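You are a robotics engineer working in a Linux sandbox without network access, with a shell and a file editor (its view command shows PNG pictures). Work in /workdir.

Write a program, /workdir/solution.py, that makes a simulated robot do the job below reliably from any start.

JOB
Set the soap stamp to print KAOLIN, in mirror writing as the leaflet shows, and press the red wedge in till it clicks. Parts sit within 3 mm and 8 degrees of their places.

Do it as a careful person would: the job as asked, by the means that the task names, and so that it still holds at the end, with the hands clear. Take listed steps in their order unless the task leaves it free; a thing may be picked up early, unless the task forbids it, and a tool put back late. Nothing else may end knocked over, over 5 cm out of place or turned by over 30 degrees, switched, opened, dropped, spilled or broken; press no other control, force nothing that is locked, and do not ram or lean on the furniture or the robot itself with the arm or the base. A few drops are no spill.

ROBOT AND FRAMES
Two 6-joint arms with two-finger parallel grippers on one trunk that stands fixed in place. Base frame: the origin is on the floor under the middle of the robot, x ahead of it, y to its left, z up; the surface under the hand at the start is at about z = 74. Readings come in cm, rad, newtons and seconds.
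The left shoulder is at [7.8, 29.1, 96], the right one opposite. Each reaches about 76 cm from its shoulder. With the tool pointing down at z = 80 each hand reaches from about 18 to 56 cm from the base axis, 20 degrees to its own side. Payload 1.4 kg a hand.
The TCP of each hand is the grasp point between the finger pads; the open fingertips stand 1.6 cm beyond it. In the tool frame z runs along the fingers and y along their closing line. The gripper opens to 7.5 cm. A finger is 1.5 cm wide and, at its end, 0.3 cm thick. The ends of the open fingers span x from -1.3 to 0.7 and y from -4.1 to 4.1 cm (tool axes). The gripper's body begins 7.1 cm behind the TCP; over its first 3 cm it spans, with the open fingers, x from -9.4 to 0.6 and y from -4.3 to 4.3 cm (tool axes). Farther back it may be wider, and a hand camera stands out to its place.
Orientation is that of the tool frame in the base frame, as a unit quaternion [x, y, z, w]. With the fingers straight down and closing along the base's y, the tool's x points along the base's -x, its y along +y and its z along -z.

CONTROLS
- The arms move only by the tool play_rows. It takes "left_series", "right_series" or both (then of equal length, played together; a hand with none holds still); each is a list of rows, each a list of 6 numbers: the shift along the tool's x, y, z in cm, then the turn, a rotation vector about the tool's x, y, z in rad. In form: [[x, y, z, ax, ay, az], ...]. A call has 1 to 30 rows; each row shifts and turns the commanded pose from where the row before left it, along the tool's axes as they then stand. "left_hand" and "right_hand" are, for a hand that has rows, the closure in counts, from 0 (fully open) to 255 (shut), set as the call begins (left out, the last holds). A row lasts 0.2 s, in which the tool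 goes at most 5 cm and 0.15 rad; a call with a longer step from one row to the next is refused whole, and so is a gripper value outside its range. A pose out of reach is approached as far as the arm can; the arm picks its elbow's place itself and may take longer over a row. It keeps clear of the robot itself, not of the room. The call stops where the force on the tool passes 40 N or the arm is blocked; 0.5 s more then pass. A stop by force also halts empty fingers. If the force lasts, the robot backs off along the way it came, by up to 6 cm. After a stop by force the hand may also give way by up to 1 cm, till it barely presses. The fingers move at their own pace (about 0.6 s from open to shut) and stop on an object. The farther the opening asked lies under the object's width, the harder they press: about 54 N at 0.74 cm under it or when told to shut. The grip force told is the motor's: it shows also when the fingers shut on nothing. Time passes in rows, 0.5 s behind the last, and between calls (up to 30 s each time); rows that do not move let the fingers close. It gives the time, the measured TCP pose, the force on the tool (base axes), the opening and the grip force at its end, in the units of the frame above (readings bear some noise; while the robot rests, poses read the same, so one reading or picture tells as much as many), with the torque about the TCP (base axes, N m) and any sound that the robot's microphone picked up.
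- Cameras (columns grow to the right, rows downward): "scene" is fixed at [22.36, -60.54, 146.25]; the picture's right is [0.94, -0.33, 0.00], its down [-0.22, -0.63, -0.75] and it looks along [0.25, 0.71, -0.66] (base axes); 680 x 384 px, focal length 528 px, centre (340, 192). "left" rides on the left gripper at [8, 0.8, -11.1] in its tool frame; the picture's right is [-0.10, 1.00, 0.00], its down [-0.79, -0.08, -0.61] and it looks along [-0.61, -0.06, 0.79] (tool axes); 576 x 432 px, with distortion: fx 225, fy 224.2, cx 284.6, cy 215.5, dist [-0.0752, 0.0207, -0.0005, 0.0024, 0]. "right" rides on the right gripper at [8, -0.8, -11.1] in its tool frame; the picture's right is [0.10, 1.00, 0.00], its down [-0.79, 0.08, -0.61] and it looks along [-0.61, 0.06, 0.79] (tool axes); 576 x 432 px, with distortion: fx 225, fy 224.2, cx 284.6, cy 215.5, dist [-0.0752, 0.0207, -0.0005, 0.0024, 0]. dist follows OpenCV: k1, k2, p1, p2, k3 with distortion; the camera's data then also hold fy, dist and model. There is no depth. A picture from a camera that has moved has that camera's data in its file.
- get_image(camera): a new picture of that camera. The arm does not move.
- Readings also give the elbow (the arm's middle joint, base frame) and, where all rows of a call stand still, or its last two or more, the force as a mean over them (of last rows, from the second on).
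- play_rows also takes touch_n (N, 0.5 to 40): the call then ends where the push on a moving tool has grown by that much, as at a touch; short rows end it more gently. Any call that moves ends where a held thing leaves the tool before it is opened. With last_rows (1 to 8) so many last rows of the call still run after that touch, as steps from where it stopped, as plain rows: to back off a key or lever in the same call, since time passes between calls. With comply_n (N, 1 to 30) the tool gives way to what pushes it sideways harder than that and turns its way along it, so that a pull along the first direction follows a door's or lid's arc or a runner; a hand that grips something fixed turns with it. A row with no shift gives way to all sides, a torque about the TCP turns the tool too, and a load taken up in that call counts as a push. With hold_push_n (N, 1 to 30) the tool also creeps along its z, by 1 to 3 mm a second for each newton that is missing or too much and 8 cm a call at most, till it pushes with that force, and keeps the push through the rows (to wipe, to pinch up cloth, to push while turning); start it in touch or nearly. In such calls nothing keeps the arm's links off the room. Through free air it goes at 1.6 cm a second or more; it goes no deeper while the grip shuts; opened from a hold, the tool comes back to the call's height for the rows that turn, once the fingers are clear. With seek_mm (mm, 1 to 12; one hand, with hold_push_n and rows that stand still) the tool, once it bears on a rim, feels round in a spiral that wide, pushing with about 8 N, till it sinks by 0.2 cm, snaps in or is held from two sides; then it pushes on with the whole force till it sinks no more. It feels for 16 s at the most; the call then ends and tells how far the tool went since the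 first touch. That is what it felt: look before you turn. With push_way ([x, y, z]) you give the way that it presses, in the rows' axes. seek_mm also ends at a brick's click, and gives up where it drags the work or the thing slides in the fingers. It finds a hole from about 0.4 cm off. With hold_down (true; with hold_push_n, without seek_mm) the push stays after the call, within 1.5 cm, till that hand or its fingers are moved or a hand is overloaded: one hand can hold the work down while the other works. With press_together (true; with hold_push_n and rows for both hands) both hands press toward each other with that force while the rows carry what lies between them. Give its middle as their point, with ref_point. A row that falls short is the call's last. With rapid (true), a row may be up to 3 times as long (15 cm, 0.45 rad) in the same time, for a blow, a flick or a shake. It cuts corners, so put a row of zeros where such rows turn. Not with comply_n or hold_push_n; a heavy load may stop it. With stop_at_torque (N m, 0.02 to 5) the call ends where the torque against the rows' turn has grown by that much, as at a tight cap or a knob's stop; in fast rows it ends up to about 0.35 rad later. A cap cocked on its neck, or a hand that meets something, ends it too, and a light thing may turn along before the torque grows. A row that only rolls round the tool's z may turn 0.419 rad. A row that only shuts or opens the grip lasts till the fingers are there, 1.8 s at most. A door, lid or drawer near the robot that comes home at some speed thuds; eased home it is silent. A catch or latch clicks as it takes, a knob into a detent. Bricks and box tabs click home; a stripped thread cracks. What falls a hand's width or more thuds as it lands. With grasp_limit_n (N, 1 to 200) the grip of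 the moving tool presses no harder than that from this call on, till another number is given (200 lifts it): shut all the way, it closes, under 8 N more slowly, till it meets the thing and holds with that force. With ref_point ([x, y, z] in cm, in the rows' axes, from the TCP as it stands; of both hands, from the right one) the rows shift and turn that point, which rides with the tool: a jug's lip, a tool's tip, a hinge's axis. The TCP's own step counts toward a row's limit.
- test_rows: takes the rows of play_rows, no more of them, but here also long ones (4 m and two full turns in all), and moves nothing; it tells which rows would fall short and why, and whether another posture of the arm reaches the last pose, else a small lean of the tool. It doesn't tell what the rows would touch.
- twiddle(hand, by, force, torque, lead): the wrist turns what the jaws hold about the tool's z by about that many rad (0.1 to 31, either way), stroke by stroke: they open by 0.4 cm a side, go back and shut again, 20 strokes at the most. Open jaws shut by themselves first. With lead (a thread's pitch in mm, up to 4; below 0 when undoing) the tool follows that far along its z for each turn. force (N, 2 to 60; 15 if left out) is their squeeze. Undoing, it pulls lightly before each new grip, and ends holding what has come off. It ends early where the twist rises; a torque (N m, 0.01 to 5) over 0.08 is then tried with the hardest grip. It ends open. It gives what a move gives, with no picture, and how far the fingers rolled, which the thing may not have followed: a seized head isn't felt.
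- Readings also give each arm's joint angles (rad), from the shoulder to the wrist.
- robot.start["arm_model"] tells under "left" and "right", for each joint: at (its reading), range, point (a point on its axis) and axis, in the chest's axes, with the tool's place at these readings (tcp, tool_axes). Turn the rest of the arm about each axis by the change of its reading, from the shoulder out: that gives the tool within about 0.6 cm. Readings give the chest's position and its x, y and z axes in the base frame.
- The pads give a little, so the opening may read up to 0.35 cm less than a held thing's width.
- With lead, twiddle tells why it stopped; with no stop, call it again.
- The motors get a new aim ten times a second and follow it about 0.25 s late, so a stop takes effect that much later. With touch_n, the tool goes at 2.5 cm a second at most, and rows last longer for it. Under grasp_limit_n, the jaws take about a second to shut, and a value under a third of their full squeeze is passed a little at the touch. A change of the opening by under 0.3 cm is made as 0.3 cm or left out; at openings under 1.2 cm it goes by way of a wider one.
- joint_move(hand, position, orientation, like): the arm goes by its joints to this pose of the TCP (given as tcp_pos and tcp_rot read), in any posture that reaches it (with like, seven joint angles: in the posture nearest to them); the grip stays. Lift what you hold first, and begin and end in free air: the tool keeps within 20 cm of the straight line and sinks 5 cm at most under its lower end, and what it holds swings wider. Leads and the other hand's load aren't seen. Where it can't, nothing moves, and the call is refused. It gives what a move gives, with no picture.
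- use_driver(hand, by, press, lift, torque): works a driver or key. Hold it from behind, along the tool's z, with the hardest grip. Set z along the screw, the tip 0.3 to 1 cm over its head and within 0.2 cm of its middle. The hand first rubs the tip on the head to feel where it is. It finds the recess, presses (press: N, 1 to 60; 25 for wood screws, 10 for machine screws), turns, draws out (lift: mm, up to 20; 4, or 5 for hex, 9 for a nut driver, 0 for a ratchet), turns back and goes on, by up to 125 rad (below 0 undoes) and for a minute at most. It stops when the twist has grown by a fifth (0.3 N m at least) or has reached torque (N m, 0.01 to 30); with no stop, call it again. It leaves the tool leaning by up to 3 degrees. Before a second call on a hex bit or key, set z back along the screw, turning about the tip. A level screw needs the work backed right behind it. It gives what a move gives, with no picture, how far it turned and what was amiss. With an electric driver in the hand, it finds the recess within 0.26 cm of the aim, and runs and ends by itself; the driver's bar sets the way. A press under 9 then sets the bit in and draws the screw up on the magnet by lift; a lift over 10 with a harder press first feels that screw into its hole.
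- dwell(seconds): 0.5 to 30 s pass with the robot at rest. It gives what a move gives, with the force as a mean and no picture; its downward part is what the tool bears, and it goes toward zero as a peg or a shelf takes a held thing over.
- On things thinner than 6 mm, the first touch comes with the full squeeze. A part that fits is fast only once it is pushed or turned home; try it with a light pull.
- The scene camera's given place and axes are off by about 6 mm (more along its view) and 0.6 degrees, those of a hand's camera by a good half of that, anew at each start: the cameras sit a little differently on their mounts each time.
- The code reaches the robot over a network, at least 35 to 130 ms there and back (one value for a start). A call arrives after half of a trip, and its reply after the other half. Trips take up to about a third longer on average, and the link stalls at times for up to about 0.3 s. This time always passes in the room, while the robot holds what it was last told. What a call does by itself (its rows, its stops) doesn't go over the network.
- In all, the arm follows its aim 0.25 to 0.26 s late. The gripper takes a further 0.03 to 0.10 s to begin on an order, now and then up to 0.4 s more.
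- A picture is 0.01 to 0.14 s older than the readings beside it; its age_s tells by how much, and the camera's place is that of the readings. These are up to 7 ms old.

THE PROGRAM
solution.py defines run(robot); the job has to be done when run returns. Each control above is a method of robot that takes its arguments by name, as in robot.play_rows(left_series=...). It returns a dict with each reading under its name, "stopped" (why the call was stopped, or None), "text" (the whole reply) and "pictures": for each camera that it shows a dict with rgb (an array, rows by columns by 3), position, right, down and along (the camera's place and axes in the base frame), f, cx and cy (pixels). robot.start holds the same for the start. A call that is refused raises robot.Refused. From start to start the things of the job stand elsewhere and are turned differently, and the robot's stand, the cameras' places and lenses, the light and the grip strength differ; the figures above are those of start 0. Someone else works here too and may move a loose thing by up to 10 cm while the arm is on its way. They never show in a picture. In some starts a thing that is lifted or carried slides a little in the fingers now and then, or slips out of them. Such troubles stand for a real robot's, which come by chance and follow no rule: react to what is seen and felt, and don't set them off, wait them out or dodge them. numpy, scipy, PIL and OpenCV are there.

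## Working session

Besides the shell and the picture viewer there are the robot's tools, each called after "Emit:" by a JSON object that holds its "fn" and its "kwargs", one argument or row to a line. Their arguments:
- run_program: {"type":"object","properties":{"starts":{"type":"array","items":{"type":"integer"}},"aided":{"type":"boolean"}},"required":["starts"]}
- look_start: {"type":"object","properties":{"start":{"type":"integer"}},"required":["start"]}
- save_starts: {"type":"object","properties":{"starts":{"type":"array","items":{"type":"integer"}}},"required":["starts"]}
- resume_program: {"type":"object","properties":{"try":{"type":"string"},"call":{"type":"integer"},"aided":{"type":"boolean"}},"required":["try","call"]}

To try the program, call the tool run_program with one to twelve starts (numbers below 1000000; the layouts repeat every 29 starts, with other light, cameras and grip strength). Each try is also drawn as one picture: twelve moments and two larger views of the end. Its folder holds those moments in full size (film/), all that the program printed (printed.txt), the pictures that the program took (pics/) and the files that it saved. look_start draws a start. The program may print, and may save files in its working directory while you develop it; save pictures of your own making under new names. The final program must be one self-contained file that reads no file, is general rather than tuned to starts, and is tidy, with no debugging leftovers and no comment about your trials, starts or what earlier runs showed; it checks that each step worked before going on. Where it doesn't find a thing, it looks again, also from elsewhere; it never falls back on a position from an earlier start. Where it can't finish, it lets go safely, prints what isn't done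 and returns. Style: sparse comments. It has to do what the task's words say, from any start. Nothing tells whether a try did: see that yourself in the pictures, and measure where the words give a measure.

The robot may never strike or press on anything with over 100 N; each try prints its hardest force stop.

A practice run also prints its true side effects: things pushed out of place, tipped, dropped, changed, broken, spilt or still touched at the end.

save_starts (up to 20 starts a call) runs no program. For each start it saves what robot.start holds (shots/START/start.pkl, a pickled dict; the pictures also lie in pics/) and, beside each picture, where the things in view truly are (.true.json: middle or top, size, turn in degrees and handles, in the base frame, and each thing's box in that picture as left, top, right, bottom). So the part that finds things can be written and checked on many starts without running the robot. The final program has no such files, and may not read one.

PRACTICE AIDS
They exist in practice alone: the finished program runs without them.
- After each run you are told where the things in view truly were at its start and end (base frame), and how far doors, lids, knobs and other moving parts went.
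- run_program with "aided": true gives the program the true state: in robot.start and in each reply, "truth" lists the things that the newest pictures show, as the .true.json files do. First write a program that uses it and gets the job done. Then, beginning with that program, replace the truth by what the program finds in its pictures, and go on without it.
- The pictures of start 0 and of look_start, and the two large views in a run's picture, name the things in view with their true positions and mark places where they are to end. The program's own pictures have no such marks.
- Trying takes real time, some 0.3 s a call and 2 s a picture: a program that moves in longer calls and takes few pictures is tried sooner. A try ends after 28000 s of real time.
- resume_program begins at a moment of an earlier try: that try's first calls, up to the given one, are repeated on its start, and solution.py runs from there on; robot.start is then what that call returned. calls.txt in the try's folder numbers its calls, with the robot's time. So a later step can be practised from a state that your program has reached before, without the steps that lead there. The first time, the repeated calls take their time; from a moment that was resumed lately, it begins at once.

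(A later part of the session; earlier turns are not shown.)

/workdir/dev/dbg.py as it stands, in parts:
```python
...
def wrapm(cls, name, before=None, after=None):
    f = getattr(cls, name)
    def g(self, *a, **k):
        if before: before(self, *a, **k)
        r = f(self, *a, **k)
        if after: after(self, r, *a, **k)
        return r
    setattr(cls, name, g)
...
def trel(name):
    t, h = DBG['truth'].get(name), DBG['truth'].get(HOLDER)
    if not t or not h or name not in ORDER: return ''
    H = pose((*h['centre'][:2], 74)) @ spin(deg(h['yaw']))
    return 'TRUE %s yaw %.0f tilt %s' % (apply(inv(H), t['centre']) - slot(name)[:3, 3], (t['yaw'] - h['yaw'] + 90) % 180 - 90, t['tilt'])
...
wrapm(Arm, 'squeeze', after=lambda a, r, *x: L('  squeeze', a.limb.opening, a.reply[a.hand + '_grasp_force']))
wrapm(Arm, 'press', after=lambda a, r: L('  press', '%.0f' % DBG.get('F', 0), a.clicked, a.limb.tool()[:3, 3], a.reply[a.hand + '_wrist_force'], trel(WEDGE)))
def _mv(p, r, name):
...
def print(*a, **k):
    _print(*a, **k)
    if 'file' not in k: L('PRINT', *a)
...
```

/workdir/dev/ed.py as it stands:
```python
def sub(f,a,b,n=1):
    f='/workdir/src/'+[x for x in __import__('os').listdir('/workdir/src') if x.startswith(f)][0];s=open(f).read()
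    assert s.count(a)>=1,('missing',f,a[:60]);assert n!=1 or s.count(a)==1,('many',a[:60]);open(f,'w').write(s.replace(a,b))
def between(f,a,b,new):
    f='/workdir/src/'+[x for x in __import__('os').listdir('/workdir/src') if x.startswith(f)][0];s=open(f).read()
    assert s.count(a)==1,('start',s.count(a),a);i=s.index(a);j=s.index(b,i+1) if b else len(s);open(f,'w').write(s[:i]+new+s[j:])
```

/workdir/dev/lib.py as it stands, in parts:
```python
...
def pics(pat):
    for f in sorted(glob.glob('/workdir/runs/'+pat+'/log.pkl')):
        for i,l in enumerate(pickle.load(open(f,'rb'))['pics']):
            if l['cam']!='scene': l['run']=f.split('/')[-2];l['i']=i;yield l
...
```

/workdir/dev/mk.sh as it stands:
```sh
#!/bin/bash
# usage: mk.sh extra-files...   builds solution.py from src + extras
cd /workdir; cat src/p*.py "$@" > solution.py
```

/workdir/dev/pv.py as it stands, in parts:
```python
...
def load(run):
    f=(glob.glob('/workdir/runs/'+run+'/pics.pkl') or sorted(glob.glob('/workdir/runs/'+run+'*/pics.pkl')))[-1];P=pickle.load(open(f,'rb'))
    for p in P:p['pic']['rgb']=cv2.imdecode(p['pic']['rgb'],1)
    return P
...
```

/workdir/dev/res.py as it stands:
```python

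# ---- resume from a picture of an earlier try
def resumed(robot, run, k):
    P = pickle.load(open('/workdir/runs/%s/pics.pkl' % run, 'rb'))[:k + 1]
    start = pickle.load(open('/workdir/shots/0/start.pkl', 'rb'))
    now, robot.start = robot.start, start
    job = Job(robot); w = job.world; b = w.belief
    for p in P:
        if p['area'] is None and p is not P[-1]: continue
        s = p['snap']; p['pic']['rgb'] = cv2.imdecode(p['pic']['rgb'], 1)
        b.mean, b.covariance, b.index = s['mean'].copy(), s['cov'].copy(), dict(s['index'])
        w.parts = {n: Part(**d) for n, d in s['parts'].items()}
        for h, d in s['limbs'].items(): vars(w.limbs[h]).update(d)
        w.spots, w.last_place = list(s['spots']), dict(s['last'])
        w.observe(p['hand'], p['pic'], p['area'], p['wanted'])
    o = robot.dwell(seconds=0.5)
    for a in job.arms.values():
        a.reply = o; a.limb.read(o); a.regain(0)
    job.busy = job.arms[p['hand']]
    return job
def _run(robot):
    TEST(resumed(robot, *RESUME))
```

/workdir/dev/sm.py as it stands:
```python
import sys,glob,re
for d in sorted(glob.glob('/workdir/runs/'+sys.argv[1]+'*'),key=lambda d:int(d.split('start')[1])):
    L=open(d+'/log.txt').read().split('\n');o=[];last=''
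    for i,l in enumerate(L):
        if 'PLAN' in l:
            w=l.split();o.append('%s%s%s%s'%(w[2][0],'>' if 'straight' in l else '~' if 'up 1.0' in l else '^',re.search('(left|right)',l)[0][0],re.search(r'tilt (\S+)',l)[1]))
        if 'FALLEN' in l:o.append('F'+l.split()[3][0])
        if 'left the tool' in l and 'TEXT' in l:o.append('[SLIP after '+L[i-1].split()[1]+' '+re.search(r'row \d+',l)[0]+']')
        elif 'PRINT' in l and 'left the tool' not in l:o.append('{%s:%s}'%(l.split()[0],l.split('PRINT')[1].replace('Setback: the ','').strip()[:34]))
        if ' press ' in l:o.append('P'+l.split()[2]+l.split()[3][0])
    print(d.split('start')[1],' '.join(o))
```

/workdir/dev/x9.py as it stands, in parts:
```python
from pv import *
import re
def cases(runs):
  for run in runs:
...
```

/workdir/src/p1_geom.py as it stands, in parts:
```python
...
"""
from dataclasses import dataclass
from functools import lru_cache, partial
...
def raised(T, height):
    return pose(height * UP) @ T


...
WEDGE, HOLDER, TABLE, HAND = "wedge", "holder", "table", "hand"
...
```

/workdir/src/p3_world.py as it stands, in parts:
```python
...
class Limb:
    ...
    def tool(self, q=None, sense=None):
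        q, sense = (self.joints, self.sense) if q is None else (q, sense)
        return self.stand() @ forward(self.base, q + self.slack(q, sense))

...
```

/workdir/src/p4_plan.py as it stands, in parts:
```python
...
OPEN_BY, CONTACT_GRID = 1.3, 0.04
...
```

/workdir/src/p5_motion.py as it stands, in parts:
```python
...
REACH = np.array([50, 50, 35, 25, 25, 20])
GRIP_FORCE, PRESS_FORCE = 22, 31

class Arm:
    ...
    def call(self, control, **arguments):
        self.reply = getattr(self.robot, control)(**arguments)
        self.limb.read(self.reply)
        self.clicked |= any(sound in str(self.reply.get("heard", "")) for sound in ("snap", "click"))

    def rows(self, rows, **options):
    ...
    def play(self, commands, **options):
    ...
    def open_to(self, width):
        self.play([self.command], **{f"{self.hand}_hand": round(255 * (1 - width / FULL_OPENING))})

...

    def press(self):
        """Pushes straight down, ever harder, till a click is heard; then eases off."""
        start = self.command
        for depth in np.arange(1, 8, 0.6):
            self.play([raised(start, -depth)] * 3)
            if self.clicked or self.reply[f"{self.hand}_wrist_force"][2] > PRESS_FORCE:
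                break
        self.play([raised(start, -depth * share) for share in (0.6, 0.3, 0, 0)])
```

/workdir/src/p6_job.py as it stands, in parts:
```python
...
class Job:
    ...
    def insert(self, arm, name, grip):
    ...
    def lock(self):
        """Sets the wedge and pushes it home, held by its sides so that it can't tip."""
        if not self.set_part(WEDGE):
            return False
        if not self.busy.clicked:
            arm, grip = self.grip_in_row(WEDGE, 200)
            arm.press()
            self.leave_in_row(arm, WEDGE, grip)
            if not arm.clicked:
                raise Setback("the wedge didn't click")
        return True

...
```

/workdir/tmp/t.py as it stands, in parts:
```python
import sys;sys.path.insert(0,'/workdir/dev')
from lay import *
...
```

Emit:
{"fn": "run_program", "kwargs": {
  "starts": [1,2,4,5,9,10],
  "aided": true
}}

```text
start 1: the program ran to its end; ended at 908 s after 381 calls; force stops 0; side effects: none; picture: runs/027_start1/film.png
truly, at the start (base frame, cm): stamp holder middle [32.2, 3.4, 75.8], turned 71.0 degrees; letter n block middle [61.9, -6.2, 75.2], turned 10.0 degrees; letter i block middle [57.3, 0.2, 75.2], turned -6.0 degrees; letter l block middle [48.5, -2.9, 75.2], turned 158.0 degrees; letter o block middle [51.3, -9.2, 75.2], turned 54.0 degrees; letter a block middle [53.5, 3.2, 75.2], turned 22.0 degrees; letter k block middle [45.0, 1.5, 75.2], turned 8.0 degrees; lock wedge middle [41.2, 24.7, 75.0], turned -41.0 degrees; letter t block middle [43.3, 10.0, 75.2], turned -90.0 degrees; battery pack middle [47.3, 28.0, 76.2], turned -90.0 degrees; letter e block middle [49.8, -13.0, 75.2], turned -90.0 degrees; mould tube middle [53.3, -31.0, 80.0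], turned -90.0 degrees; kaolin dose jar middle [56.3, 26.5, 76.7], turned -90.0 degrees; clamp knob middle [47.3, 35.5, 75.0], turned -90.0 degrees; stand post middle [47.3, 42.5, 82.8], turned -90.0 degrees; silicone end plug middle [47.8, -40.0, 75.0], turned -90.0 degrees
truly, at the end (base frame, cm): stamp holder middle [32.2, 3.4, 75.8], turned 71.0 degrees; letter n block middle [30.8, -0.4, 77.9], turned 71.0 degrees; letter i block middle [31.2, 0.7, 77.9], turned -109.0 degrees; letter l block middle [31.6, 1.8, 77.9], turned 72.0 degrees; letter o block middle [32.1, 3.2, 77.9], turned 72.0 degrees; letter a block middle [32.5, 4.5, 77.9], turned 71.0 degrees; letter k block middle [33.0, 5.8, 77.9], turned 71.0 degrees; lock wedge middle [33.5, 7.2, 77.8], turned -110.0 degrees; stand post middle [47.3, 42.5, 82.8], turned -90.0 degrees; silicone end plug middle [47.8, -40.0, 75.0], turned -90.0 degrees; battery pack middle [47.3, 28.0, 76.2], turned -90.0 degrees; mould tube middle [53.3, -31.0, 80.0], turned -90.0 degrees; holder arm middle [55.3, 38.3, 74.7], turned -180.0 degrees; flower screen middle [56.8, -40.0, 75.1], turned -90.0 degrees; column mould base middle [54.8, -55.0, 82.5], turned -90.0 degrees; kaolin dose jar middle [56.3, 26.5, 76.7], turned -90.0 degrees
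Setback: the left arm stopped: stopped in row 8 (left hand): the held thing left the tool; the commanded pose is now the measured one
Setback: the left arm stopped: stopped in row 7 (left hand): the held thing left the tool; the commanded pose is now the measured one
Setback: the I isn't where it was
Done: the stamp reads KAOLIN in mirror writing, and the wedge has clicked.
calls 381 pics 96 time 907.5 cpu 53

start 2: the program ran to its end; ended at 818 s after 357 calls; force stops 0; side effects: none; picture: runs/027_start2/film.png
truly, at the start (base frame, cm): stamp holder middle [36.2, -4.4, 75.8], turned 89.0 degrees; letter n block middle [43.7, 2.6, 75.2], turned -163.0 degrees; letter i block middle [49.0, 10.4, 75.2], turned -178.0 degrees; letter l block middle [52.5, 6.7, 75.2], turned 159.0 degrees; letter o block middle [51.7, -15.3, 75.2], turned -46.0 degrees; letter a block middle [56.5, 10.1, 75.2], turned 170.0 degrees; letter k block middle [53.8, 2.4, 75.2], turned -110.0 degrees; lock wedge middle [61.5, 5.3, 75.0], turned 66.0 degrees; letter t block middle [43.3, 15.0, 75.2], turned -90.0 degrees; letter e block middle [49.8, -8.0, 75.2], turned -90.0 degrees; mould tube middle [53.3, -26.0, 80.0], turned -90.0 degrees; battery pack middle [47.3, 33.0, 76.2], turned -90.0 degrees; silicone end plug middle [47.8, -35.0, 75.0], turned -90.0 degrees; kaolin dose jar middle [56.3, 31.5, 76.7], turned -90.0 degrees; clamp knob middle [47.3, 40.5, 75.0], turned -90.0 degrees; flower screen middle [56.8, -35.0, 75.1], turned -90.0 degrees
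truly, at the end (base frame, cm): stamp holder middle [36.2, -4.4, 75.8], turned 89.0 degrees; letter n block middle [36.1, -8.4, 77.9], turned 90.0 degrees; letter i block middle [36.2, -7.2, 77.9], turned 90.0 degrees; letter l block middle [36.2, -6.0, 77.9], turned 90.0 degrees; letter o block middle [36.2, -4.6, 77.9], turned 90.0 degrees; letter a block middle [36.2, -3.2, 77.9], turned 90.0 degrees; letter k block middle [36.2, -1.8, 77.9], turned 90.0 degrees; lock wedge middle [36.3, -0.4, 77.8], turned -91.0 degrees; stand post middle [47.3, 47.5, 82.8], turned -90.0 degrees; clamp knob middle [47.3, 40.5, 75.0], turned -90.0 degrees; battery pack middle [47.3, 33.0, 76.2], turned -90.0 degrees; silicone end plug middle [47.8, -35.0, 75.0], turned -90.0 degrees; mould tube middle [53.3, -26.0, 80.0], turned -90.0 degrees; column mould base middle [54.8, -50.0, 82.5], turned -90.0 degrees; holder arm middle [55.3, 43.3, 74.7], turned 180.0 degrees; kaolin dose jar middle [56.3, 31.5, 76.7], turned -90.0 degrees
Setback: the L doesn't sit right in the fingers
Setback: the left arm can't reach that far
Setback: the O has moved
Setback: the left arm stopped: stopped in row 11 (left hand): the held thing left the tool; the commanded pose is now the measured one
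Done: the stamp reads KAOLIN in mirror writing, and the wedge has clicked.
calls 357 pics 91 time 817.5 cpu 41

start 4: the program ran to its end; ended at 504 s after 237 calls; force stops 0; side effects: none; picture: runs/027_start4/film.png
truly, at the start (base frame, cm): stamp holder middle [51.2, 7.1, 75.8], turned -12.0 degrees; letter n block middle [40.6, 3.9, 75.2], turned -123.0 degrees; letter i block middle [48.6, -8.9, 75.2], turned -39.0 degrees; letter l block middle [63.4, 0.7, 75.2], turned 5.0 degrees; letter o block middle [43.0, -0.8, 75.2], turned 142.0 degrees; letter a block middle [37.5, 16.6, 75.2], turned -42.0 degrees; letter k block middle [35.1, -7.1, 75.2], turned -160.0 degrees; lock wedge middle [55.0, 15.2, 75.0], turned 115.0 degrees; letter e block middle [54.8, -8.0, 75.2], turned -90.0 degrees; letter t block middle [48.3, 15.0, 75.2], turned -90.0 degrees; mould tube middle [58.3, -26.0, 80.0], turned -90.0 degrees; battery pack middle [52.3, 33.0, 76.2], turned -90.0 degrees; silicone end plug middle [52.8, -35.0, 75.0], turned -90.0 degrees; clamp knob middle [52.3, 40.5, 75.0], turned -90.0 degrees; kaolin dose jar middle [61.3, 31.5, 76.7], turned -90.0 degrees; stand post middle [52.3, 47.5, 82.8], turned -90.0 degrees
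truly, at the end (base frame, cm): stamp holder middle [51.3, 7.1, 75.8], turned -12.0 degrees; letter n block middle [47.3, 8.0, 77.9], turned 168.0 degrees; letter i block middle [48.5, 7.8, 77.9], turned -12.0 degrees; letter l block middle [49.6, 7.5, 77.9], turned -12.0 degrees; letter o block middle [51.0, 7.2, 77.9], turned 168.0 degrees; letter a block middle [52.4, 6.9, 77.9], turned -12.0 degrees; letter k block middle [53.8, 6.6, 77.9], turned -12.0 degrees; lock wedge middle [55.2, 6.3, 77.8], turned 168.0 degrees; stand post middle [52.3, 47.5, 82.8], turned -90.0 degrees; clamp knob middle [52.3, 40.5, 75.0], turned -90.0 degrees; battery pack middle [52.3, 33.0, 76.2], turned -90.0 degrees; silicone end plug middle [52.8, -35.0, 75.0], turned -90.0 degrees; mould tube middle [58.3, -26.0, 80.0], turned -90.0 degrees; holder arm middle [60.3, 43.3, 74.7], turned 180.0 degrees; column mould base middle [59.8, -50.0, 82.5], turned -90.0 degrees; kaolin dose jar middle [61.3, 31.5, 76.7], turned -90.0 degrees
Done: the stamp reads KAOLIN in mirror writing, and the wedge has clicked.
calls 237 pics 61 time 504.0 cpu 28

start 5: the program ran to its end; ended at 929 s after 395 calls; force stops 0; side effects: none; picture: runs/027_start5/film.png
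truly, at the start (base frame, cm): stamp holder middle [55.5, 20.8, 75.8], turned 66.0 degrees; letter n block middle [50.8, 32.1, 75.2], turned -40.0 degrees; letter i block middle [43.5, -7.6, 75.2], turned 57.0 degrees; letter l block middle [34.3, 16.6, 75.2], turned 13.0 degrees; letter o block middle [52.4, 5.6, 75.2], turned -39.0 degrees; letter a block middle [49.0, -7.6, 75.2], turned -171.0 degrees; letter k block middle [58.8, -8.7, 75.2], turned -15.0 degrees; lock wedge middle [54.0, -1.7, 75.0], turned -166.0 degrees; mould tube middle [53.3, -21.0, 80.0], turned -90.0 degrees; letter e block middle [49.8, -3.0, 75.2], turned -90.0 degrees; letter t block middle [43.3, 20.0, 75.2], turned -90.0 degrees; silicone end plug middle [47.8, -30.0, 75.0], turned -90.0 degrees; battery pack middle [47.3, 38.0, 76.2], turned -90.0 degrees; flower screen middle [56.8, -30.0, 75.1], turned -90.0 degrees; kaolin dose jar middle [56.3, 36.5, 76.7], turned -90.0 degrees; clamp knob middle [47.3, 45.5, 75.0], turned -90.0 degrees
truly, at the end (base frame, cm): stamp holder middle [55.5, 20.8, 75.8], turned 65.0 degrees; letter n block middle [53.8, 17.1, 77.9], turned -115.0 degrees; letter i block middle [54.3, 18.2, 77.9], turned -115.0 degrees; letter l block middle [54.8, 19.3, 77.9], turned 65.0 degrees; letter o block middle [55.4, 20.6, 77.9], turned 65.0 degrees; letter a block middle [56.0, 21.9, 77.9], turned 65.0 degrees; letter k block middle [56.6, 23.1, 77.9], turned 65.0 degrees; lock wedge middle [57.2, 24.5, 77.8], turned -115.0 degrees; stand post middle [47.3, 52.5, 82.8], turned -90.0 degrees; battery pack middle [47.3, 38.0, 76.2], turned -90.0 degrees; clamp knob middle [47.3, 45.5, 75.0], turned -90.0 degrees; silicone end plug middle [47.8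, -30.0, 75.0], turned -90.0 degrees; letter t block middle [43.3, 20.0, 75.2], turned -90.0 degrees; kaolin dose jar middle [56.3, 36.5, 76.7], turned -90.0 degrees; column mould base middle [54.8, -45.0, 82.5], turned -90.0 degrees; holder arm middle [55.3, 48.3, 74.7], turned 180.0 degrees
Setback: the left arm stopped: stopped in row 7 (left hand): the held thing left the tool; the commanded pose is now the measured one
Setback: the fingers met something over the A
Setback: the left arm stopped: stopped in row 11 (left hand): the held thing left the tool; the commanded pose is now the measured one
Done: the stamp reads KAOLIN in mirror writing, and the wedge has clicked.
calls 395 pics 96 time 929.0 cpu 45

start 9: the program ran to its end; ended at 574 s after 262 calls; force stops 0; side effects: none; picture: runs/027_start9/film.png
truly, at the start (base frame, cm): stamp holder middle [43.5, 5.7, 75.8], turned -97.0 degrees; letter n block middle [49.3, 15.3, 75.2], turned 141.0 degrees; letter i block middle [62.9, 8.8, 75.2], turned -124.0 degrees; letter l block middle [52.6, 3.1, 75.2], turned -25.0 degrees; letter o block middle [54.4, 23.8, 75.2], turned 134.0 degrees; letter a block middle [49.1, 19.1, 75.2], turned -177.0 degrees; letter k block middle [46.3, -5.5, 75.2], turned 9.0 degrees; lock wedge middle [33.8, 3.1, 75.0], turned -47.0 degrees; letter t block middle [43.3, 20.0, 75.2], turned -90.0 degrees; letter e block middle [49.8, -3.0, 75.2], turned -90.0 degrees; mould tube middle [53.3, -21.0, 80.0], turned -90.0 degrees; battery pack middle [47.3, 38.0, 76.2], turned -90.0 degrees; silicone end plug middle [47.8, -30.0, 75.0], turned -90.0 degrees; kaolin dose jar middle [56.3, 36.5, 76.7], turned -90.0 degrees; clamp knob middle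 [47.3, 45.5, 75.0], turned -90.0 degrees; stand post middle [47.3, 52.5, 82.8], turned -90.0 degrees
truly, at the end (base frame, cm): stamp holder middle [43.5, 5.7, 75.8], turned -97.0 degrees; letter n block middle [44.1, 9.7, 77.9], turned 82.0 degrees; letter i block middle [43.9, 8.5, 77.9], turned 83.0 degrees; letter l block middle [43.7, 7.3, 77.9], turned -96.0 degrees; letter o block middle [43.6, 5.9, 77.9], turned 84.0 degrees; letter a block middle [43.4, 4.5, 77.9], turned -96.0 degrees; letter k block middle [43.2, 3.1, 77.9], turned -95.0 degrees; lock wedge middle [43.0, 1.6, 77.9], turned -98.0 degrees; stand post middle [47.3, 52.5, 82.8], turned -90.0 degrees; battery pack middle [47.3, 38.0, 76.2], turned -90.0 degrees; silicone end plug middle [47.8, -30.0, 75.0], turned -90.0 degrees; letter t block middle [43.3, 20.0, 75.2], turned -90.0 degrees; kaolin dose jar middle [56.3, 36.5, 76.7], turned -90.0 degrees; column mould base middle [54.8, -45.0, 82.5], turned -90.0 degrees; holder arm middle [55.3, 48.3, 74.7], turned 180.0 degrees; mould tube middle [53.3, -21.0, 80.0], turned -90.0 degrees
Setback: the N has moved
Setback: the N isn't where it was
Done: the stamp reads KAOLIN in mirror writing, and the wedge has clicked.
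calls 262 pics 75 time 573.5 cpu 37

start 10: the program ran to its end; ended at 479 s after 235 calls; force stops 0; side effects: none; picture: runs/027_start10/film.png
truly, at the start (base frame, cm): stamp holder middle [34.3, -1.9, 75.8], turned 25.0 degrees; letter n block middle [39.6, 19.5, 75.2], turned 49.0 degrees; letter i block middle [53.5, 8.9, 75.2], turned 115.0 degrees; letter l block middle [47.3, 29.6, 75.2], turned 64.0 degrees; letter o block middle [55.4, 31.1, 75.2], turned -153.0 degrees; letter a block middle [38.5, 40.4, 75.2], turned -117.0 degrees; letter k block middle [39.4, 9.3, 75.2], turned -136.0 degrees; lock wedge middle [50.9, 22.5, 75.0], turned 147.0 degrees; stand post middle [47.3, 62.5, 82.8], turned -90.0 degrees; battery pack middle [47.3, 48.0, 76.2], turned -90.0 degrees; clamp knob middle [47.3, 55.5, 75.0], turned -90.0 degrees; mould tube middle [53.3, -11.0, 80.0], turned -90.0 degrees; silicone end plug middle [47.8, -20.0, 75.0], turned -90.0 degrees; letter t block middle [43.3, 30.0, 75.2], turned -90.0 degrees; letter e block middle [49.8, 7.0, 75.2], turned -90.0 degrees; kaolin dose jar middle [56.3, 46.5, 76.7], turned -90.0 degrees
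truly, at the end (base frame, cm): stamp holder middle [34.3, -1.9, 75.8], turned 25.0 degrees; letter n block middle [30.6, -3.7, 77.9], turned -155.0 degrees; letter i block middle [31.6, -3.2, 77.9], turned 25.0 degrees; letter l block middle [32.7, -2.6, 77.9], turned 25.0 degrees; letter o block middle [34.0, -2.1, 77.9], turned -155.0 degrees; letter a block middle [35.3, -1.5, 77.9], turned 25.0 degrees; letter k block middle [36.6, -0.9, 77.9], turned 25.0 degrees; lock wedge middle [37.9, -0.2, 77.8], turned -155.0 degrees; battery pack middle [47.3, 48.0, 76.2], turned -90.0 degrees; letter t block middle [43.3, 30.0, 75.2], turned -90.0 degrees; stand post middle [47.3, 62.5, 82.8], turned -90.0 degrees; clamp knob middle [47.3, 55.5, 75.0], turned -90.0 degrees; column mould base middle [54.8, -35.0, 82.5], turned -90.0 degrees; kaolin dose jar middle [56.3, 46.5, 76.7], turned -90.0 degrees; silicone end plug middle [47.8, -20.0, 75.0], turned -90.0 degrees; holder arm middle [55.3, 58.3, 74.7], turned -180.0 degrees
Done: the stamp reads KAOLIN in mirror writing, and the wedge has clicked.
calls 235 pics 72 time 479.2 cpu 26
```

```bash
cd /workdir; python3 dev/sm.py 027; grep -h " press " runs/027*/log.txt | cut -c1-150; grep -B5 -A14 "L doesn't sit" runs/027_start2/log.txt | cut -c1-170; grep -B12 -A3 "fingers met" runs/027_start5/log.txt | cut -c1-190
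```

```text
1 N~r38 N>l10 [SLIP after squeeze row 8] N>l10 I~l38 I>l10 [SLIP after line row 7] FT I^r44 {319:I isn't where it was} FT I^r44 I>l10 L>l20 O>r20 A~l30 A>r10 K>r20 w>l20 P20T {902:Done: the stamp reads KAOLIN in mi} {908:calls 381 pics 96 time 907.5 cpu 5}
2 N>l20 I>l10 L>l20 {178:L doesn't sit right in the fingers} {192:left arm can't reach that far} L>l20 O>r-12 {270:O has moved} O~r44 O~r10 O>r10 A>l20 K~l30 K>r10 w~l38 [SLIP after pic row 11] FT w^l20 w^l44 w>r10 P32T {812:Done: the stamp reads KAOLIN in mi} {818:calls 357 pics 91 time 817.5 cpu 4}
4 N>l10 I~r10 I>l20 L~r44 L>l20 O>l20 A>l20 K>l20 w>l20 P26T {499:Done: the stamp reads KAOLIN in mi} {504:calls 237 pics 61 time 504.0 cpu 2}
5 N~l38 N>l10 I>l-12 L>l20 O>l20 A~r20 A>l20 [SLIP after squeeze row 7] FT A^r44 {430:fingers met something over the A} A^r44 A>l10 K~r38 K>l20 [SLIP after squeeze row 11] FT K^r10 K^l44 K>l20 w~r30 w>l20 P21T {924:Done: the stamp reads KAOLIN in mi} {929:calls 395 pics 96 time 929.0 cpu 4}
9 N>l0 {64:N has moved} N~l-12 {74:N isn't where it was} N~l0 N>l10 I~l38 I>l20 L>l20 O>l10 A>l-12 K>l20 w>l10 P13T {568:Done: the stamp reads KAOLIN in mi} {574:calls 262 pics 75 time 573.5 cpu 3}
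10 N>l10 I>l20 L>l10 O~l30 O>l10 A>l10 K>l10 w>l10 P18T {474:Done: the stamp reads KAOLIN in mi} {479:calls 235 pics 72 time 479.2 cpu 2}
  898   press 20 True [33.19  7.26 79.77] [-0.6, -1.4, 5.1] TRUE [0.02 0.01 0.05] yaw -1 tilt 1
  471   press 18 True [37.21  0.17 79.71] [-1.5, -1.4, 5.1] TRUE [-0.02  0.02  0.05] yaw 0 tilt 1
  808   press 32 True [36.36 -0.82 79.49] [-0.2, -0.1, 6.0] TRUE [ 0.   -0.03  0.05] yaw 0 tilt 1
  490   press 26 True [54.52  6.8  79.6 ] [-1.8, -0.2, 6.3] TRUE [-0.02  0.03  0.05] yaw 0 tilt 0
  912   press 21 True [56.72 24.94 79.62] [-2.6, -0.6, 3.9] TRUE [0.07 0.02 0.05] yaw 0 tilt 0
  565   press 13 True [41.9   1.67 79.55] [-1.1, -0.5, 6.9] TRUE [0.13 0.   0.15] yaw 0 tilt 2
  171   pic 25 l Lh L:0.20 h:0.10  grip [0.11 0.1  1.38] rel [0.74 0.02 1.15] [-0. -2. -0.] TRUE [0.6  0.08 0.3 ] yaw 1 tilt 9
  171   seated I False [ 0.12 -0.01] TRUE [ 0.3  -0.04  0.  ] yaw 1 tilt 0
  174   line [-0.   0.  -1.1] err [0.28 0.16 0.82] F [1.1, -2.5, 2.4]
  178   approach [ 0.03 -0.04 -0.  ] bias [  3  -4 -14  10   0  -3]
  178   pic 26 l Lh L:0.12! L:0.12 h:0.10  grip [  0.05   0.17 -15.91] rel [0.84 0.03 1.17] [-0. 18.  0.] TRUE [0.8  0.09 0.4 ] yaw 1 tilt 7
  178 PRINT Setback: the L doesn't sit right in the fingers
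  180   line [0. 0. 3.] err [-0.12  0.14  0.16] F [0.9, -0.2, -1.1]
  192   approach [0.12 0.25 0.07] bias [ -2   3 -25  15  -3  -7]
  192   pic 27 l ELh L:0.13! L:0.13 h:0.03  grip [ 0.27  0.45 -2.07] rel [ 0.48 -6.64  2.03] [ 18.  -4. 150.] TRUE [ 0.62 -6.62  1.7 ] yaw -29 tilt 23
  192 PRINT Setback: the left arm can't reach that far
  202   approach [ 0.08  0.   -0.  ] bias [ -4   0 -20  12  -7  -8]
  202   pic 28 l Lh L:0.11 h:0.04  grip [0.3  0.46 0.55] rel [ 0.35 -6.65  2.27] [ 2. -2. 61.] TRUE [ 0.22 -6.83  2.  ] yaw 61 tilt 9
  207   approach [-0.11 -0.01 -0.02] bias [ -3   2 -24  15  -6  -7]
  208   line [ 0.   0.  -1.7] err [ 0.04 -0.13  0.43] F [-0.1, 0.8, 1.9]
  212   line [0. 0. 5.] err [ 0.08 -0.02  0.24] F [-0.4, 0.5, -1.5]
  212 PLAN L call 93 straight left tilt 20 merit 7.5 at [42.28 -5.7 ] q [-0.78  0.99  1.22  0.63 -0.11 -0.26]
  218   approach [ 0.   -0.07  0.16] bias [ -3   5 -26  17  -6  -7]
  218   pic 29 l Lh h:0.19 
  222   approach [ 0.03 -0.07 -0.05] bias [ -3   4 -25  17  -7  -4]
  222   pic 30 l h h:0.14 
  391  inspect [38.8  -1.61] (19, -1.7, 6.0)
  404   approach [0.15 0.06 0.07] bias [-5 -3 -6  0 -4 -6]
  404   pic 47 l   
  404   FALLEN A True [38.98 -2.13 74.7 ] z [-0.51 -0.86  0.  ] x [ 0. -0. -1.] TRUE [39.1, -2.1, 74.7] 58.0 90
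  404 PLAN A call 174 stage [40.  0.] up 0.0>1.0 right tilt 44 merit 4.3 at [38.61 -2.75] q [ 0.6   0.61  2.2  -0.35 -0.29 -0.34]
  422   approach [-0.38 -0.11 -0.01] bias [-13   7  -5 -16   9 -15]
  422   pic 48 r   
  422   track A True 
  426   approach [-0.1   0.1   0.04] bias [-14   8  -6 -15   8 -19]
  426   pic 49 r   
  426   track A True A:0.15
  430   line [ 0.  0. -2.] err [0.39 0.64 0.6 ] F [-0.5, 0.1, 1.0]
  430 PRINT Setback: the fingers met something over the A
  432   line [0. 0. 3.] err [0.3  0.58 0.65] F [0.1, -0.6, -1.5]
  432 PLAN A call 183 stage [40. -3.] up 0.0>1.0 right tilt 44 merit 4.3 at [38.63 -2.54] q [ 0.6   0.62  2.19 -0.34 -0.28 -0.33]
  438   approach [-0.01 -0.11  0.08] bias [-13  10  -8 -15   8 -19]
```

```bash
cd /workdir && grep -B7 -A3 " press " runs/027_start9/log.txt | cut -c1-150; for r in 1 2 5; do grep -B4 "TEXT.*left the tool" runs/027_start$r/log.txt | cut -c1-140; done; grep -A22 "PLAN I call.*up 0" runs/027_start1/log.txt | grep -E "PLAN|FALLEN|track|PRINT|squeeze" | cut -c1-170; grep FALLEN runs/027*/log.txt | cut -c1-170
```

```text
  552   pic 72 l h h:0.04 
  556   approach [-0.05 -0.04  0.07] bias [-5  1 -7  0 -3 -5]
  556   pic 73 l h h:0.09 
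  557   line [ 0.  -0.  -1.5] err [ 0.05 -0.02  0.01] F [-0.8, -0.8, 1.6]
  559   squeeze 1.91 50.7
  564   TEXT 257 play_rows ['heard: snap']
  565   TEXT 258 play_rows ['heard: pop']
  565   press 13 True [41.9   1.67 79.55] [-1.1, -0.5, 6.9] TRUE [0.13 0.   0.15] yaw 0 tilt 2
  568   line [0. 0. 5.] err [0.14 0.03 0.  ] F [-0.9, 0.2, -2.1]
  568   pic 74 l h h:0.11 
  568   seated N True [ 0.07 -0.  ] TRUE [-0.04  0.11  0.  ] yaw -1 tilt 0
  119   pic 14 l h h:0.06 
  119   track N True 
  121   line [ 0.  0. -2.] err [0.07 0.04 0.08] F [0.3, -0.5, 1.4]
  123   squeeze 1.93 20.6
  125   TEXT 49 play_rows ['stopped in row 8 (left hand): the held thing left the tool; the commanded pose is now the measured one']
--
  228   track I True 
  230   line [ 0.  0. -2.] err [-0.01  0.04  0.04] F [0.2, -0.1, 1.3]
  232   squeeze 1.93 20.5
  234   line [0. 0. 5.] err [-0.04  0.12 -0.16] F [-0.7, 0.3, -1.5]
  236   TEXT 101 play_rows ['stopped in row 7 (left hand): the held thing left the tool; the commanded pose is now the measured one']
  585   squeeze 1.33 21.2
  588   line [0. 0. 5.] err [-0.05  0.17 -0.3 ] F [-0.5, -0.9, -1.2]
  594   approach [ 0.03  0.14 -0.2 ] bias [ -7   1 -20  15 -10  -8]
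  594   pic 70 l hw w:0.18 h:0.00  grip [-0.01  0.05  0.21] rel [ 0.97 -6.82  2.  ] [ 0. -0.  5.] TRUE [ 1.02 -6.81  1.95] yaw 6 tilt 0
  598   TEXT 259 play_rows ['stopped in row 11 (left hand): the held thing left the tool; the commanded pose is now the measured one']
  351   pic 43 l   
  351   track A True 
  353   line [ 0.  0. -2.] err [0.03 0.02 0.01] F [0.3, 0.7, 0.8]
  355   squeeze 1.96 21.1
  357   TEXT 156 play_rows ['stopped in row 7 (left hand): the held thing left the tool; the commanded pose is now the measured one']
--
  580   pic 62 l h h:0.10 
  580   track K True 
  582   line [ 0.  0. -2.] err [0.03 0.06 0.04] F [0.0, -0.6, 1.6]
  584   squeeze 1.94 20.9
  586   TEXT 247 play_rows ['stopped in row 11 (left hand): the held thing left the tool; the commanded pose is now the measured one']
  304 PLAN I call 125 stage [40.  0.] up 0.0>1.0 right tilt 44 merit 3.2 at [36.76 -3.63] q [ 0.52  0.6   2.14 -0.09 -0.66 -0.86]
  319   track I False I:0.21! I:0.21!
  319 PRINT Setback: the I isn't where it was
  360   FALLEN I True [36.84 -2.88 74.5 ] z [-0.05 -1.   -0.  ] x [-0.  0. -1.] TRUE [37.0, -2.8, 74.5] 52.0 90
  360 PLAN I call 143 stage [40.  0.] up -0.0>1.0 right tilt 44 merit 3.4 at [36.8 -3.6] q [ 0.52  0.61  2.14 -0.09 -0.65 -0.86]
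  375   track I True 
runs/027_start1/log.txt:  304   FALLEN I True [36.8  -2.91 74.5 ] z [-0.05 -1.    0.  ] x [-0.  0. -1.] TRUE [37.0, -2.8, 74.5] 52.0 90
runs/027_start1/log.txt:  360   FALLEN I True [36.84 -2.88 74.5 ] z [-0.05 -1.   -0.  ] x [-0.  0. -1.] TRUE [37.0, -2.8, 74.5] 52.0 90
runs/027_start2/log.txt:  643   FALLEN wedge True [43.97 -0.77 74.7 ] z [-0.41 -0.91  0.  ] x [-0.  0. -1.] TRUE [43.8, -0.3, 74.7] -107.0 90
runs/027_start5/log.txt:  404   FALLEN A True [38.98 -2.13 74.7 ] z [-0.51 -0.86  0.  ] x [ 0. -0. -1.] TRUE [39.1, -2.1, 74.7] 58.0 90
runs/027_start5/log.txt:  633   FALLEN K True [42.9  -2.28 74.7 ] z [ 0.91 -0.41  0.  ] x [ 0.  0. -1.] TRUE [42.9, -2.4, 74.7] 150.0 90
```

```bash
cd /workdir && grep -c "heard: pop" runs/02[0-7]*/log.txt | grep -v ":0"; cat > tmp/e.py <<'E'
import sys;sys.path.insert(0,'/workdir/dev')
from ed import *
between('p5','    def press(self):',None,'''    def press(self, opening):
        """Pushes straight down, ever harder, till a click is heard; lets go before it eases off."""
        start = self.command
        for depth in np.arange(1, 8, 0.6):
            self.play([raised(start, -depth)] * 3)
            if self.reply[f"{self.hand}_wrist_force"][2] > (HOME_FORCE if self.clicked else MOST_FORCE):
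                break
        self.open_to(opening)
        self.play([raised(start, -depth * share) for share in (0.6, 0.3, 0, 0)])
''')
sub('p5','GRIP_FORCE, PRESS_FORCE = 22, 31','GRIP_FORCE, HOME_FORCE, MOST_FORCE = 22, 16, 33')
sub('p5','''        self.clicked |= any(sound in str(self.reply.get("heard", "")) for sound in ("snap", "click"))
''','''        for sound in re.findall("snap|click|pop", str(self.reply.get("heard", ""))):
            self.clicked = sound != "pop"
''')
sub('p1','from dataclasses import dataclass','import re\nfrom dataclasses import dataclass')
sub('p6','arm.press()','arm.press(grip.width + OPEN_BY)')
E
python3 tmp/e.py; sed -i "s/lambda a, r: L('  press'/lambda a, r, *x: L('  press'/" dev/dbg.py; cat > tmp/x.py <<'E'
RESUME=('027_start9',71)
def TEST(job):
    wrapm(Arm,'call',after=lambda a,r,*x,**k:print(a.limb.tool()[:3,3],a.reply[a.hand+'_wrist_force'],a.reply[a.hand+'_torque'],a.limb.opening,a.reply.get('heard'),trel(WEDGE)) if a.limb.tool()[2,3]<80.3 else 0)
    print(job.lock())
E
dev/mk.sh dev/dbg.py dev/res.py tmp/x.py; python3 - <<'E'
import pickle
P=pickle.load(open('/workdir/runs/027_start9/pics.pkl','rb'))
print([(k,p['call'],p['parents'].get('wedge')) for k,p in enumerate(P)][-6:])
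E
```

```text
runs/027_start9/log.txt:1
[(69, 238, 'left'), (70, 240, 'left'), (71, 247, 'holder'), (72, 249, 'holder'), (73, 251, 'holder'), (74, 261, 'holder')]
```

Emit:
{"fn": "resume_program", "kwargs": {
  "try": "027_start9",
  "call": 247,
  "aided": true
}}

```text
start 9: the program ran to its end; ended at 607 s after 26 calls; force stops 0; side effects: none; picture: runs/028_start9/film.png
truly, at the start (base frame, cm): stamp holder middle [43.5, 5.7, 75.8], turned -97.0 degrees; letter n block middle [49.3, 15.3, 75.2], turned 141.0 degrees; letter i block middle [62.9, 8.8, 75.2], turned -124.0 degrees; letter l block middle [52.6, 3.1, 75.2], turned -25.0 degrees; letter o block middle [54.4, 23.8, 75.2], turned 134.0 degrees; letter a block middle [49.1, 19.1, 75.2], turned -177.0 degrees; letter k block middle [46.3, -5.5, 75.2], turned 9.0 degrees; lock wedge middle [33.8, 3.1, 75.0], turned -47.0 degrees; letter t block middle [43.3, 20.0, 75.2], turned -90.0 degrees; letter e block middle [49.8, -3.0, 75.2], turned -90.0 degrees; mould tube middle [53.3, -21.0, 80.0], turned -90.0 degrees; battery pack middle [47.3, 38.0, 76.2], turned -90.0 degrees; silicone end plug middle [47.8, -30.0, 75.0], turned -90.0 degrees; kaolin dose jar middle [56.3, 36.5, 76.7], turned -90.0 degrees; clamp knob middle [47.3, 45.5, 75.0], turned -90.0 degrees; stand post middle [47.3, 52.5, 82.8], turned -90.0 degrees
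truly, at the end (base frame, cm): stamp holder middle [43.5, 5.7, 75.8], turned -97.0 degrees; letter n block middle [44.1, 9.7, 77.9], turned 83.0 degrees; letter i block middle [43.9, 8.5, 77.9], turned 83.0 degrees; letter l block middle [43.8, 7.3, 77.9], turned -97.0 degrees; letter o block middle [43.6, 5.9, 77.9], turned 83.0 degrees; letter a block middle [43.4, 4.5, 77.9], turned -96.0 degrees; letter k block middle [43.2, 3.1, 77.9], turned -96.0 degrees; lock wedge middle [43.0, 1.6, 77.8], turned -98.0 degrees; letter e block middle [49.8, -3.0, 75.2], turned -90.0 degrees; letter t block middle [43.3, 20.0, 75.2], turned -90.0 degrees; mould tube middle [53.3, -21.0, 80.0], turned -90.0 degrees; silicone end plug middle [47.8, -30.0, 75.0], turned -90.0 degrees; column mould base middle [54.8, -45.0, 82.5], turned -90.0 degrees; flower screen middle [56.8, -30.0, 75.1], turned -90.0 degrees; battery pack middle [47.3, 38.0, 76.2], turned -90.0 degrees; kaolin dose jar middle [56.3, 36.5, 76.7], turned -90.0 degrees
[41.83  1.75 79.65] [0.8, 0.1, 1.4] [0.03, 0.03, 0.04] 3.34 None TRUE [ 0.03 -0.01  0.15] yaw 2 tilt 0
[41.85  1.72 79.63] [-0.6, -0.7, 3.6] [0.07, 0.0, 0.0] 1.91 None TRUE [0.13 0.08 0.15] yaw -1 tilt 1
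[41.86  1.69 79.54] [-0.1, 0.4, 6.0] [0.06, 0.03, 0.0] 1.91 None TRUE [0.13 0.08 0.15] yaw -1 tilt 1
[41.86  1.68 79.49] [-0.9, 1.2, 9.4] [0.04, 0.07, 0.0] 1.91 None TRUE [0.13 0.08 0.15] yaw -1 tilt 1
[41.86  1.67 79.45] [-2.3, 1.3, 10.4] [0.04, 0.07, 0.0] 1.91 None TRUE [0.13 0.08 0.15] yaw -1 tilt 1
[41.87  1.66 79.4 ] [-0.6, 1.2, 12.5] [0.04, 0.12, -0.01] 1.91 None TRUE [0.13 0.08 0.15] yaw -1 tilt 1
[41.87  1.63 79.35] [-2.3, 1.9, 14.6] [0.06, 0.12, 0.0] 1.91 None TRUE [0.13 0.   0.15] yaw -2 tilt 1
[41.88  1.62 79.3 ] [-3.3, 2.5, 16.3] [0.03, 0.11, 0.05] 1.91 None TRUE [0.13 0.   0.05] yaw -2 tilt 1
[41.85  1.66 79.18] [-2.5, 2.9, 18.4] [0.17, 0.29, -0.02] 1.91 None TRUE [0.13 0.   0.05] yaw -1 tilt 1
[41.85  1.65 79.13] [-4.0, 2.7, 21.2] [0.22, 0.31, -0.03] 1.91 None TRUE [0.13 0.   0.05] yaw -1 tilt 1
[41.87  1.65 79.07] [-5.1, 4.6, 23.8] [0.24, 0.36, -0.01] 1.91 None TRUE [0.13 0.   0.05] yaw -1 tilt 1
[41.88  1.64 79.03] [-5.9, 4.2, 26.1] [0.21, 0.38, -0.07] 1.91 None TRUE [0.13 0.   0.05] yaw -1 tilt 0
[41.87  1.63 78.99] [-6.3, 5.0, 28.5] [0.14, 0.35, -0.11] 1.9 snap TRUE [0.13 0.   0.05] yaw -1 tilt 0
[42.5   1.48 79.01] [-3.0, 2.5, 27.5] [0.28, 0.56, -0.07] 3.34 None TRUE [0.13 0.   0.05] yaw -1 tilt 0
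[42.47  1.52 79.57] [-0.1, -1.0, 5.7] [0.08, 0.06, 0.01] 3.3 None TRUE [0.13 0.   0.05] yaw -1 tilt 0
[42.47  1.52 79.58] [0.6, -1.7, 4.3] [0.04, 0.1, -0.04] 3.3 None TRUE [0.13 0.   0.05] yaw -1 tilt 0
True
calls 26 pics 30 time 607.1 cpu 25
```

```bash
cd /workdir && ls && ls dev src tmp | head -100 && wc -l src/*.py && cat dev/mk.sh
```

```text
dev
pics
runs
shots
solution.py
src
start0
tmp
dev:
an4.py
b1.py
b2.py
dbg.py
e1.py
e10.py
e11.py
e12.py
e2.py
e3.py
e4.py
e5.py
e6.py
e7.py
e8.py
e9.py
ed.py
fit0.py
fit1.py
gl0.py
k1.py
kin0.py
lay.py
lib.py
mk.sh
mont.py
pl.py
pv.py
res.py
rp.py
sab.py
sm.py
st.py
t1.py
t10.py
t11.py
t2.py
t3.py
t4.py
t5.py
t6.py
t7.py
t8.py
t9.py
v1.py
v2.py
v3.py
v4.py
w1.py
w2.py
w3.py
x1.py
x10.py
x11.py
x2.py
x3.py
x4.py
x5.py
x6.py
x7.py
x8.py
x9.py
xlib.py
ylib.py

src:
p1_geom.py
p2_vision.py
p3_world.py
p4_plan.py
p5_motion.py
p6_job.py

tmp:
G.pkl
a.png
b.png
close.pkl
close2.pkl
dry.py
e.py
fit1.pkl
fits.pkl
h1.png
h20.png
h4.png
h7.png
hset.pkl
t.py
x.py
  211 src/p1_geom.py
  489 src/p2_vision.py
  518 src/p3_world.py
  295 src/p4_plan.py
  118 src/p5_motion.py
  369 src/p6_job.py
 2000 total
#!/bin/bash
# usage: mk.sh extra-files...   builds solution.py from src + extras
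cd /workdir; cat src/p*.py "$@" > solution.py
```

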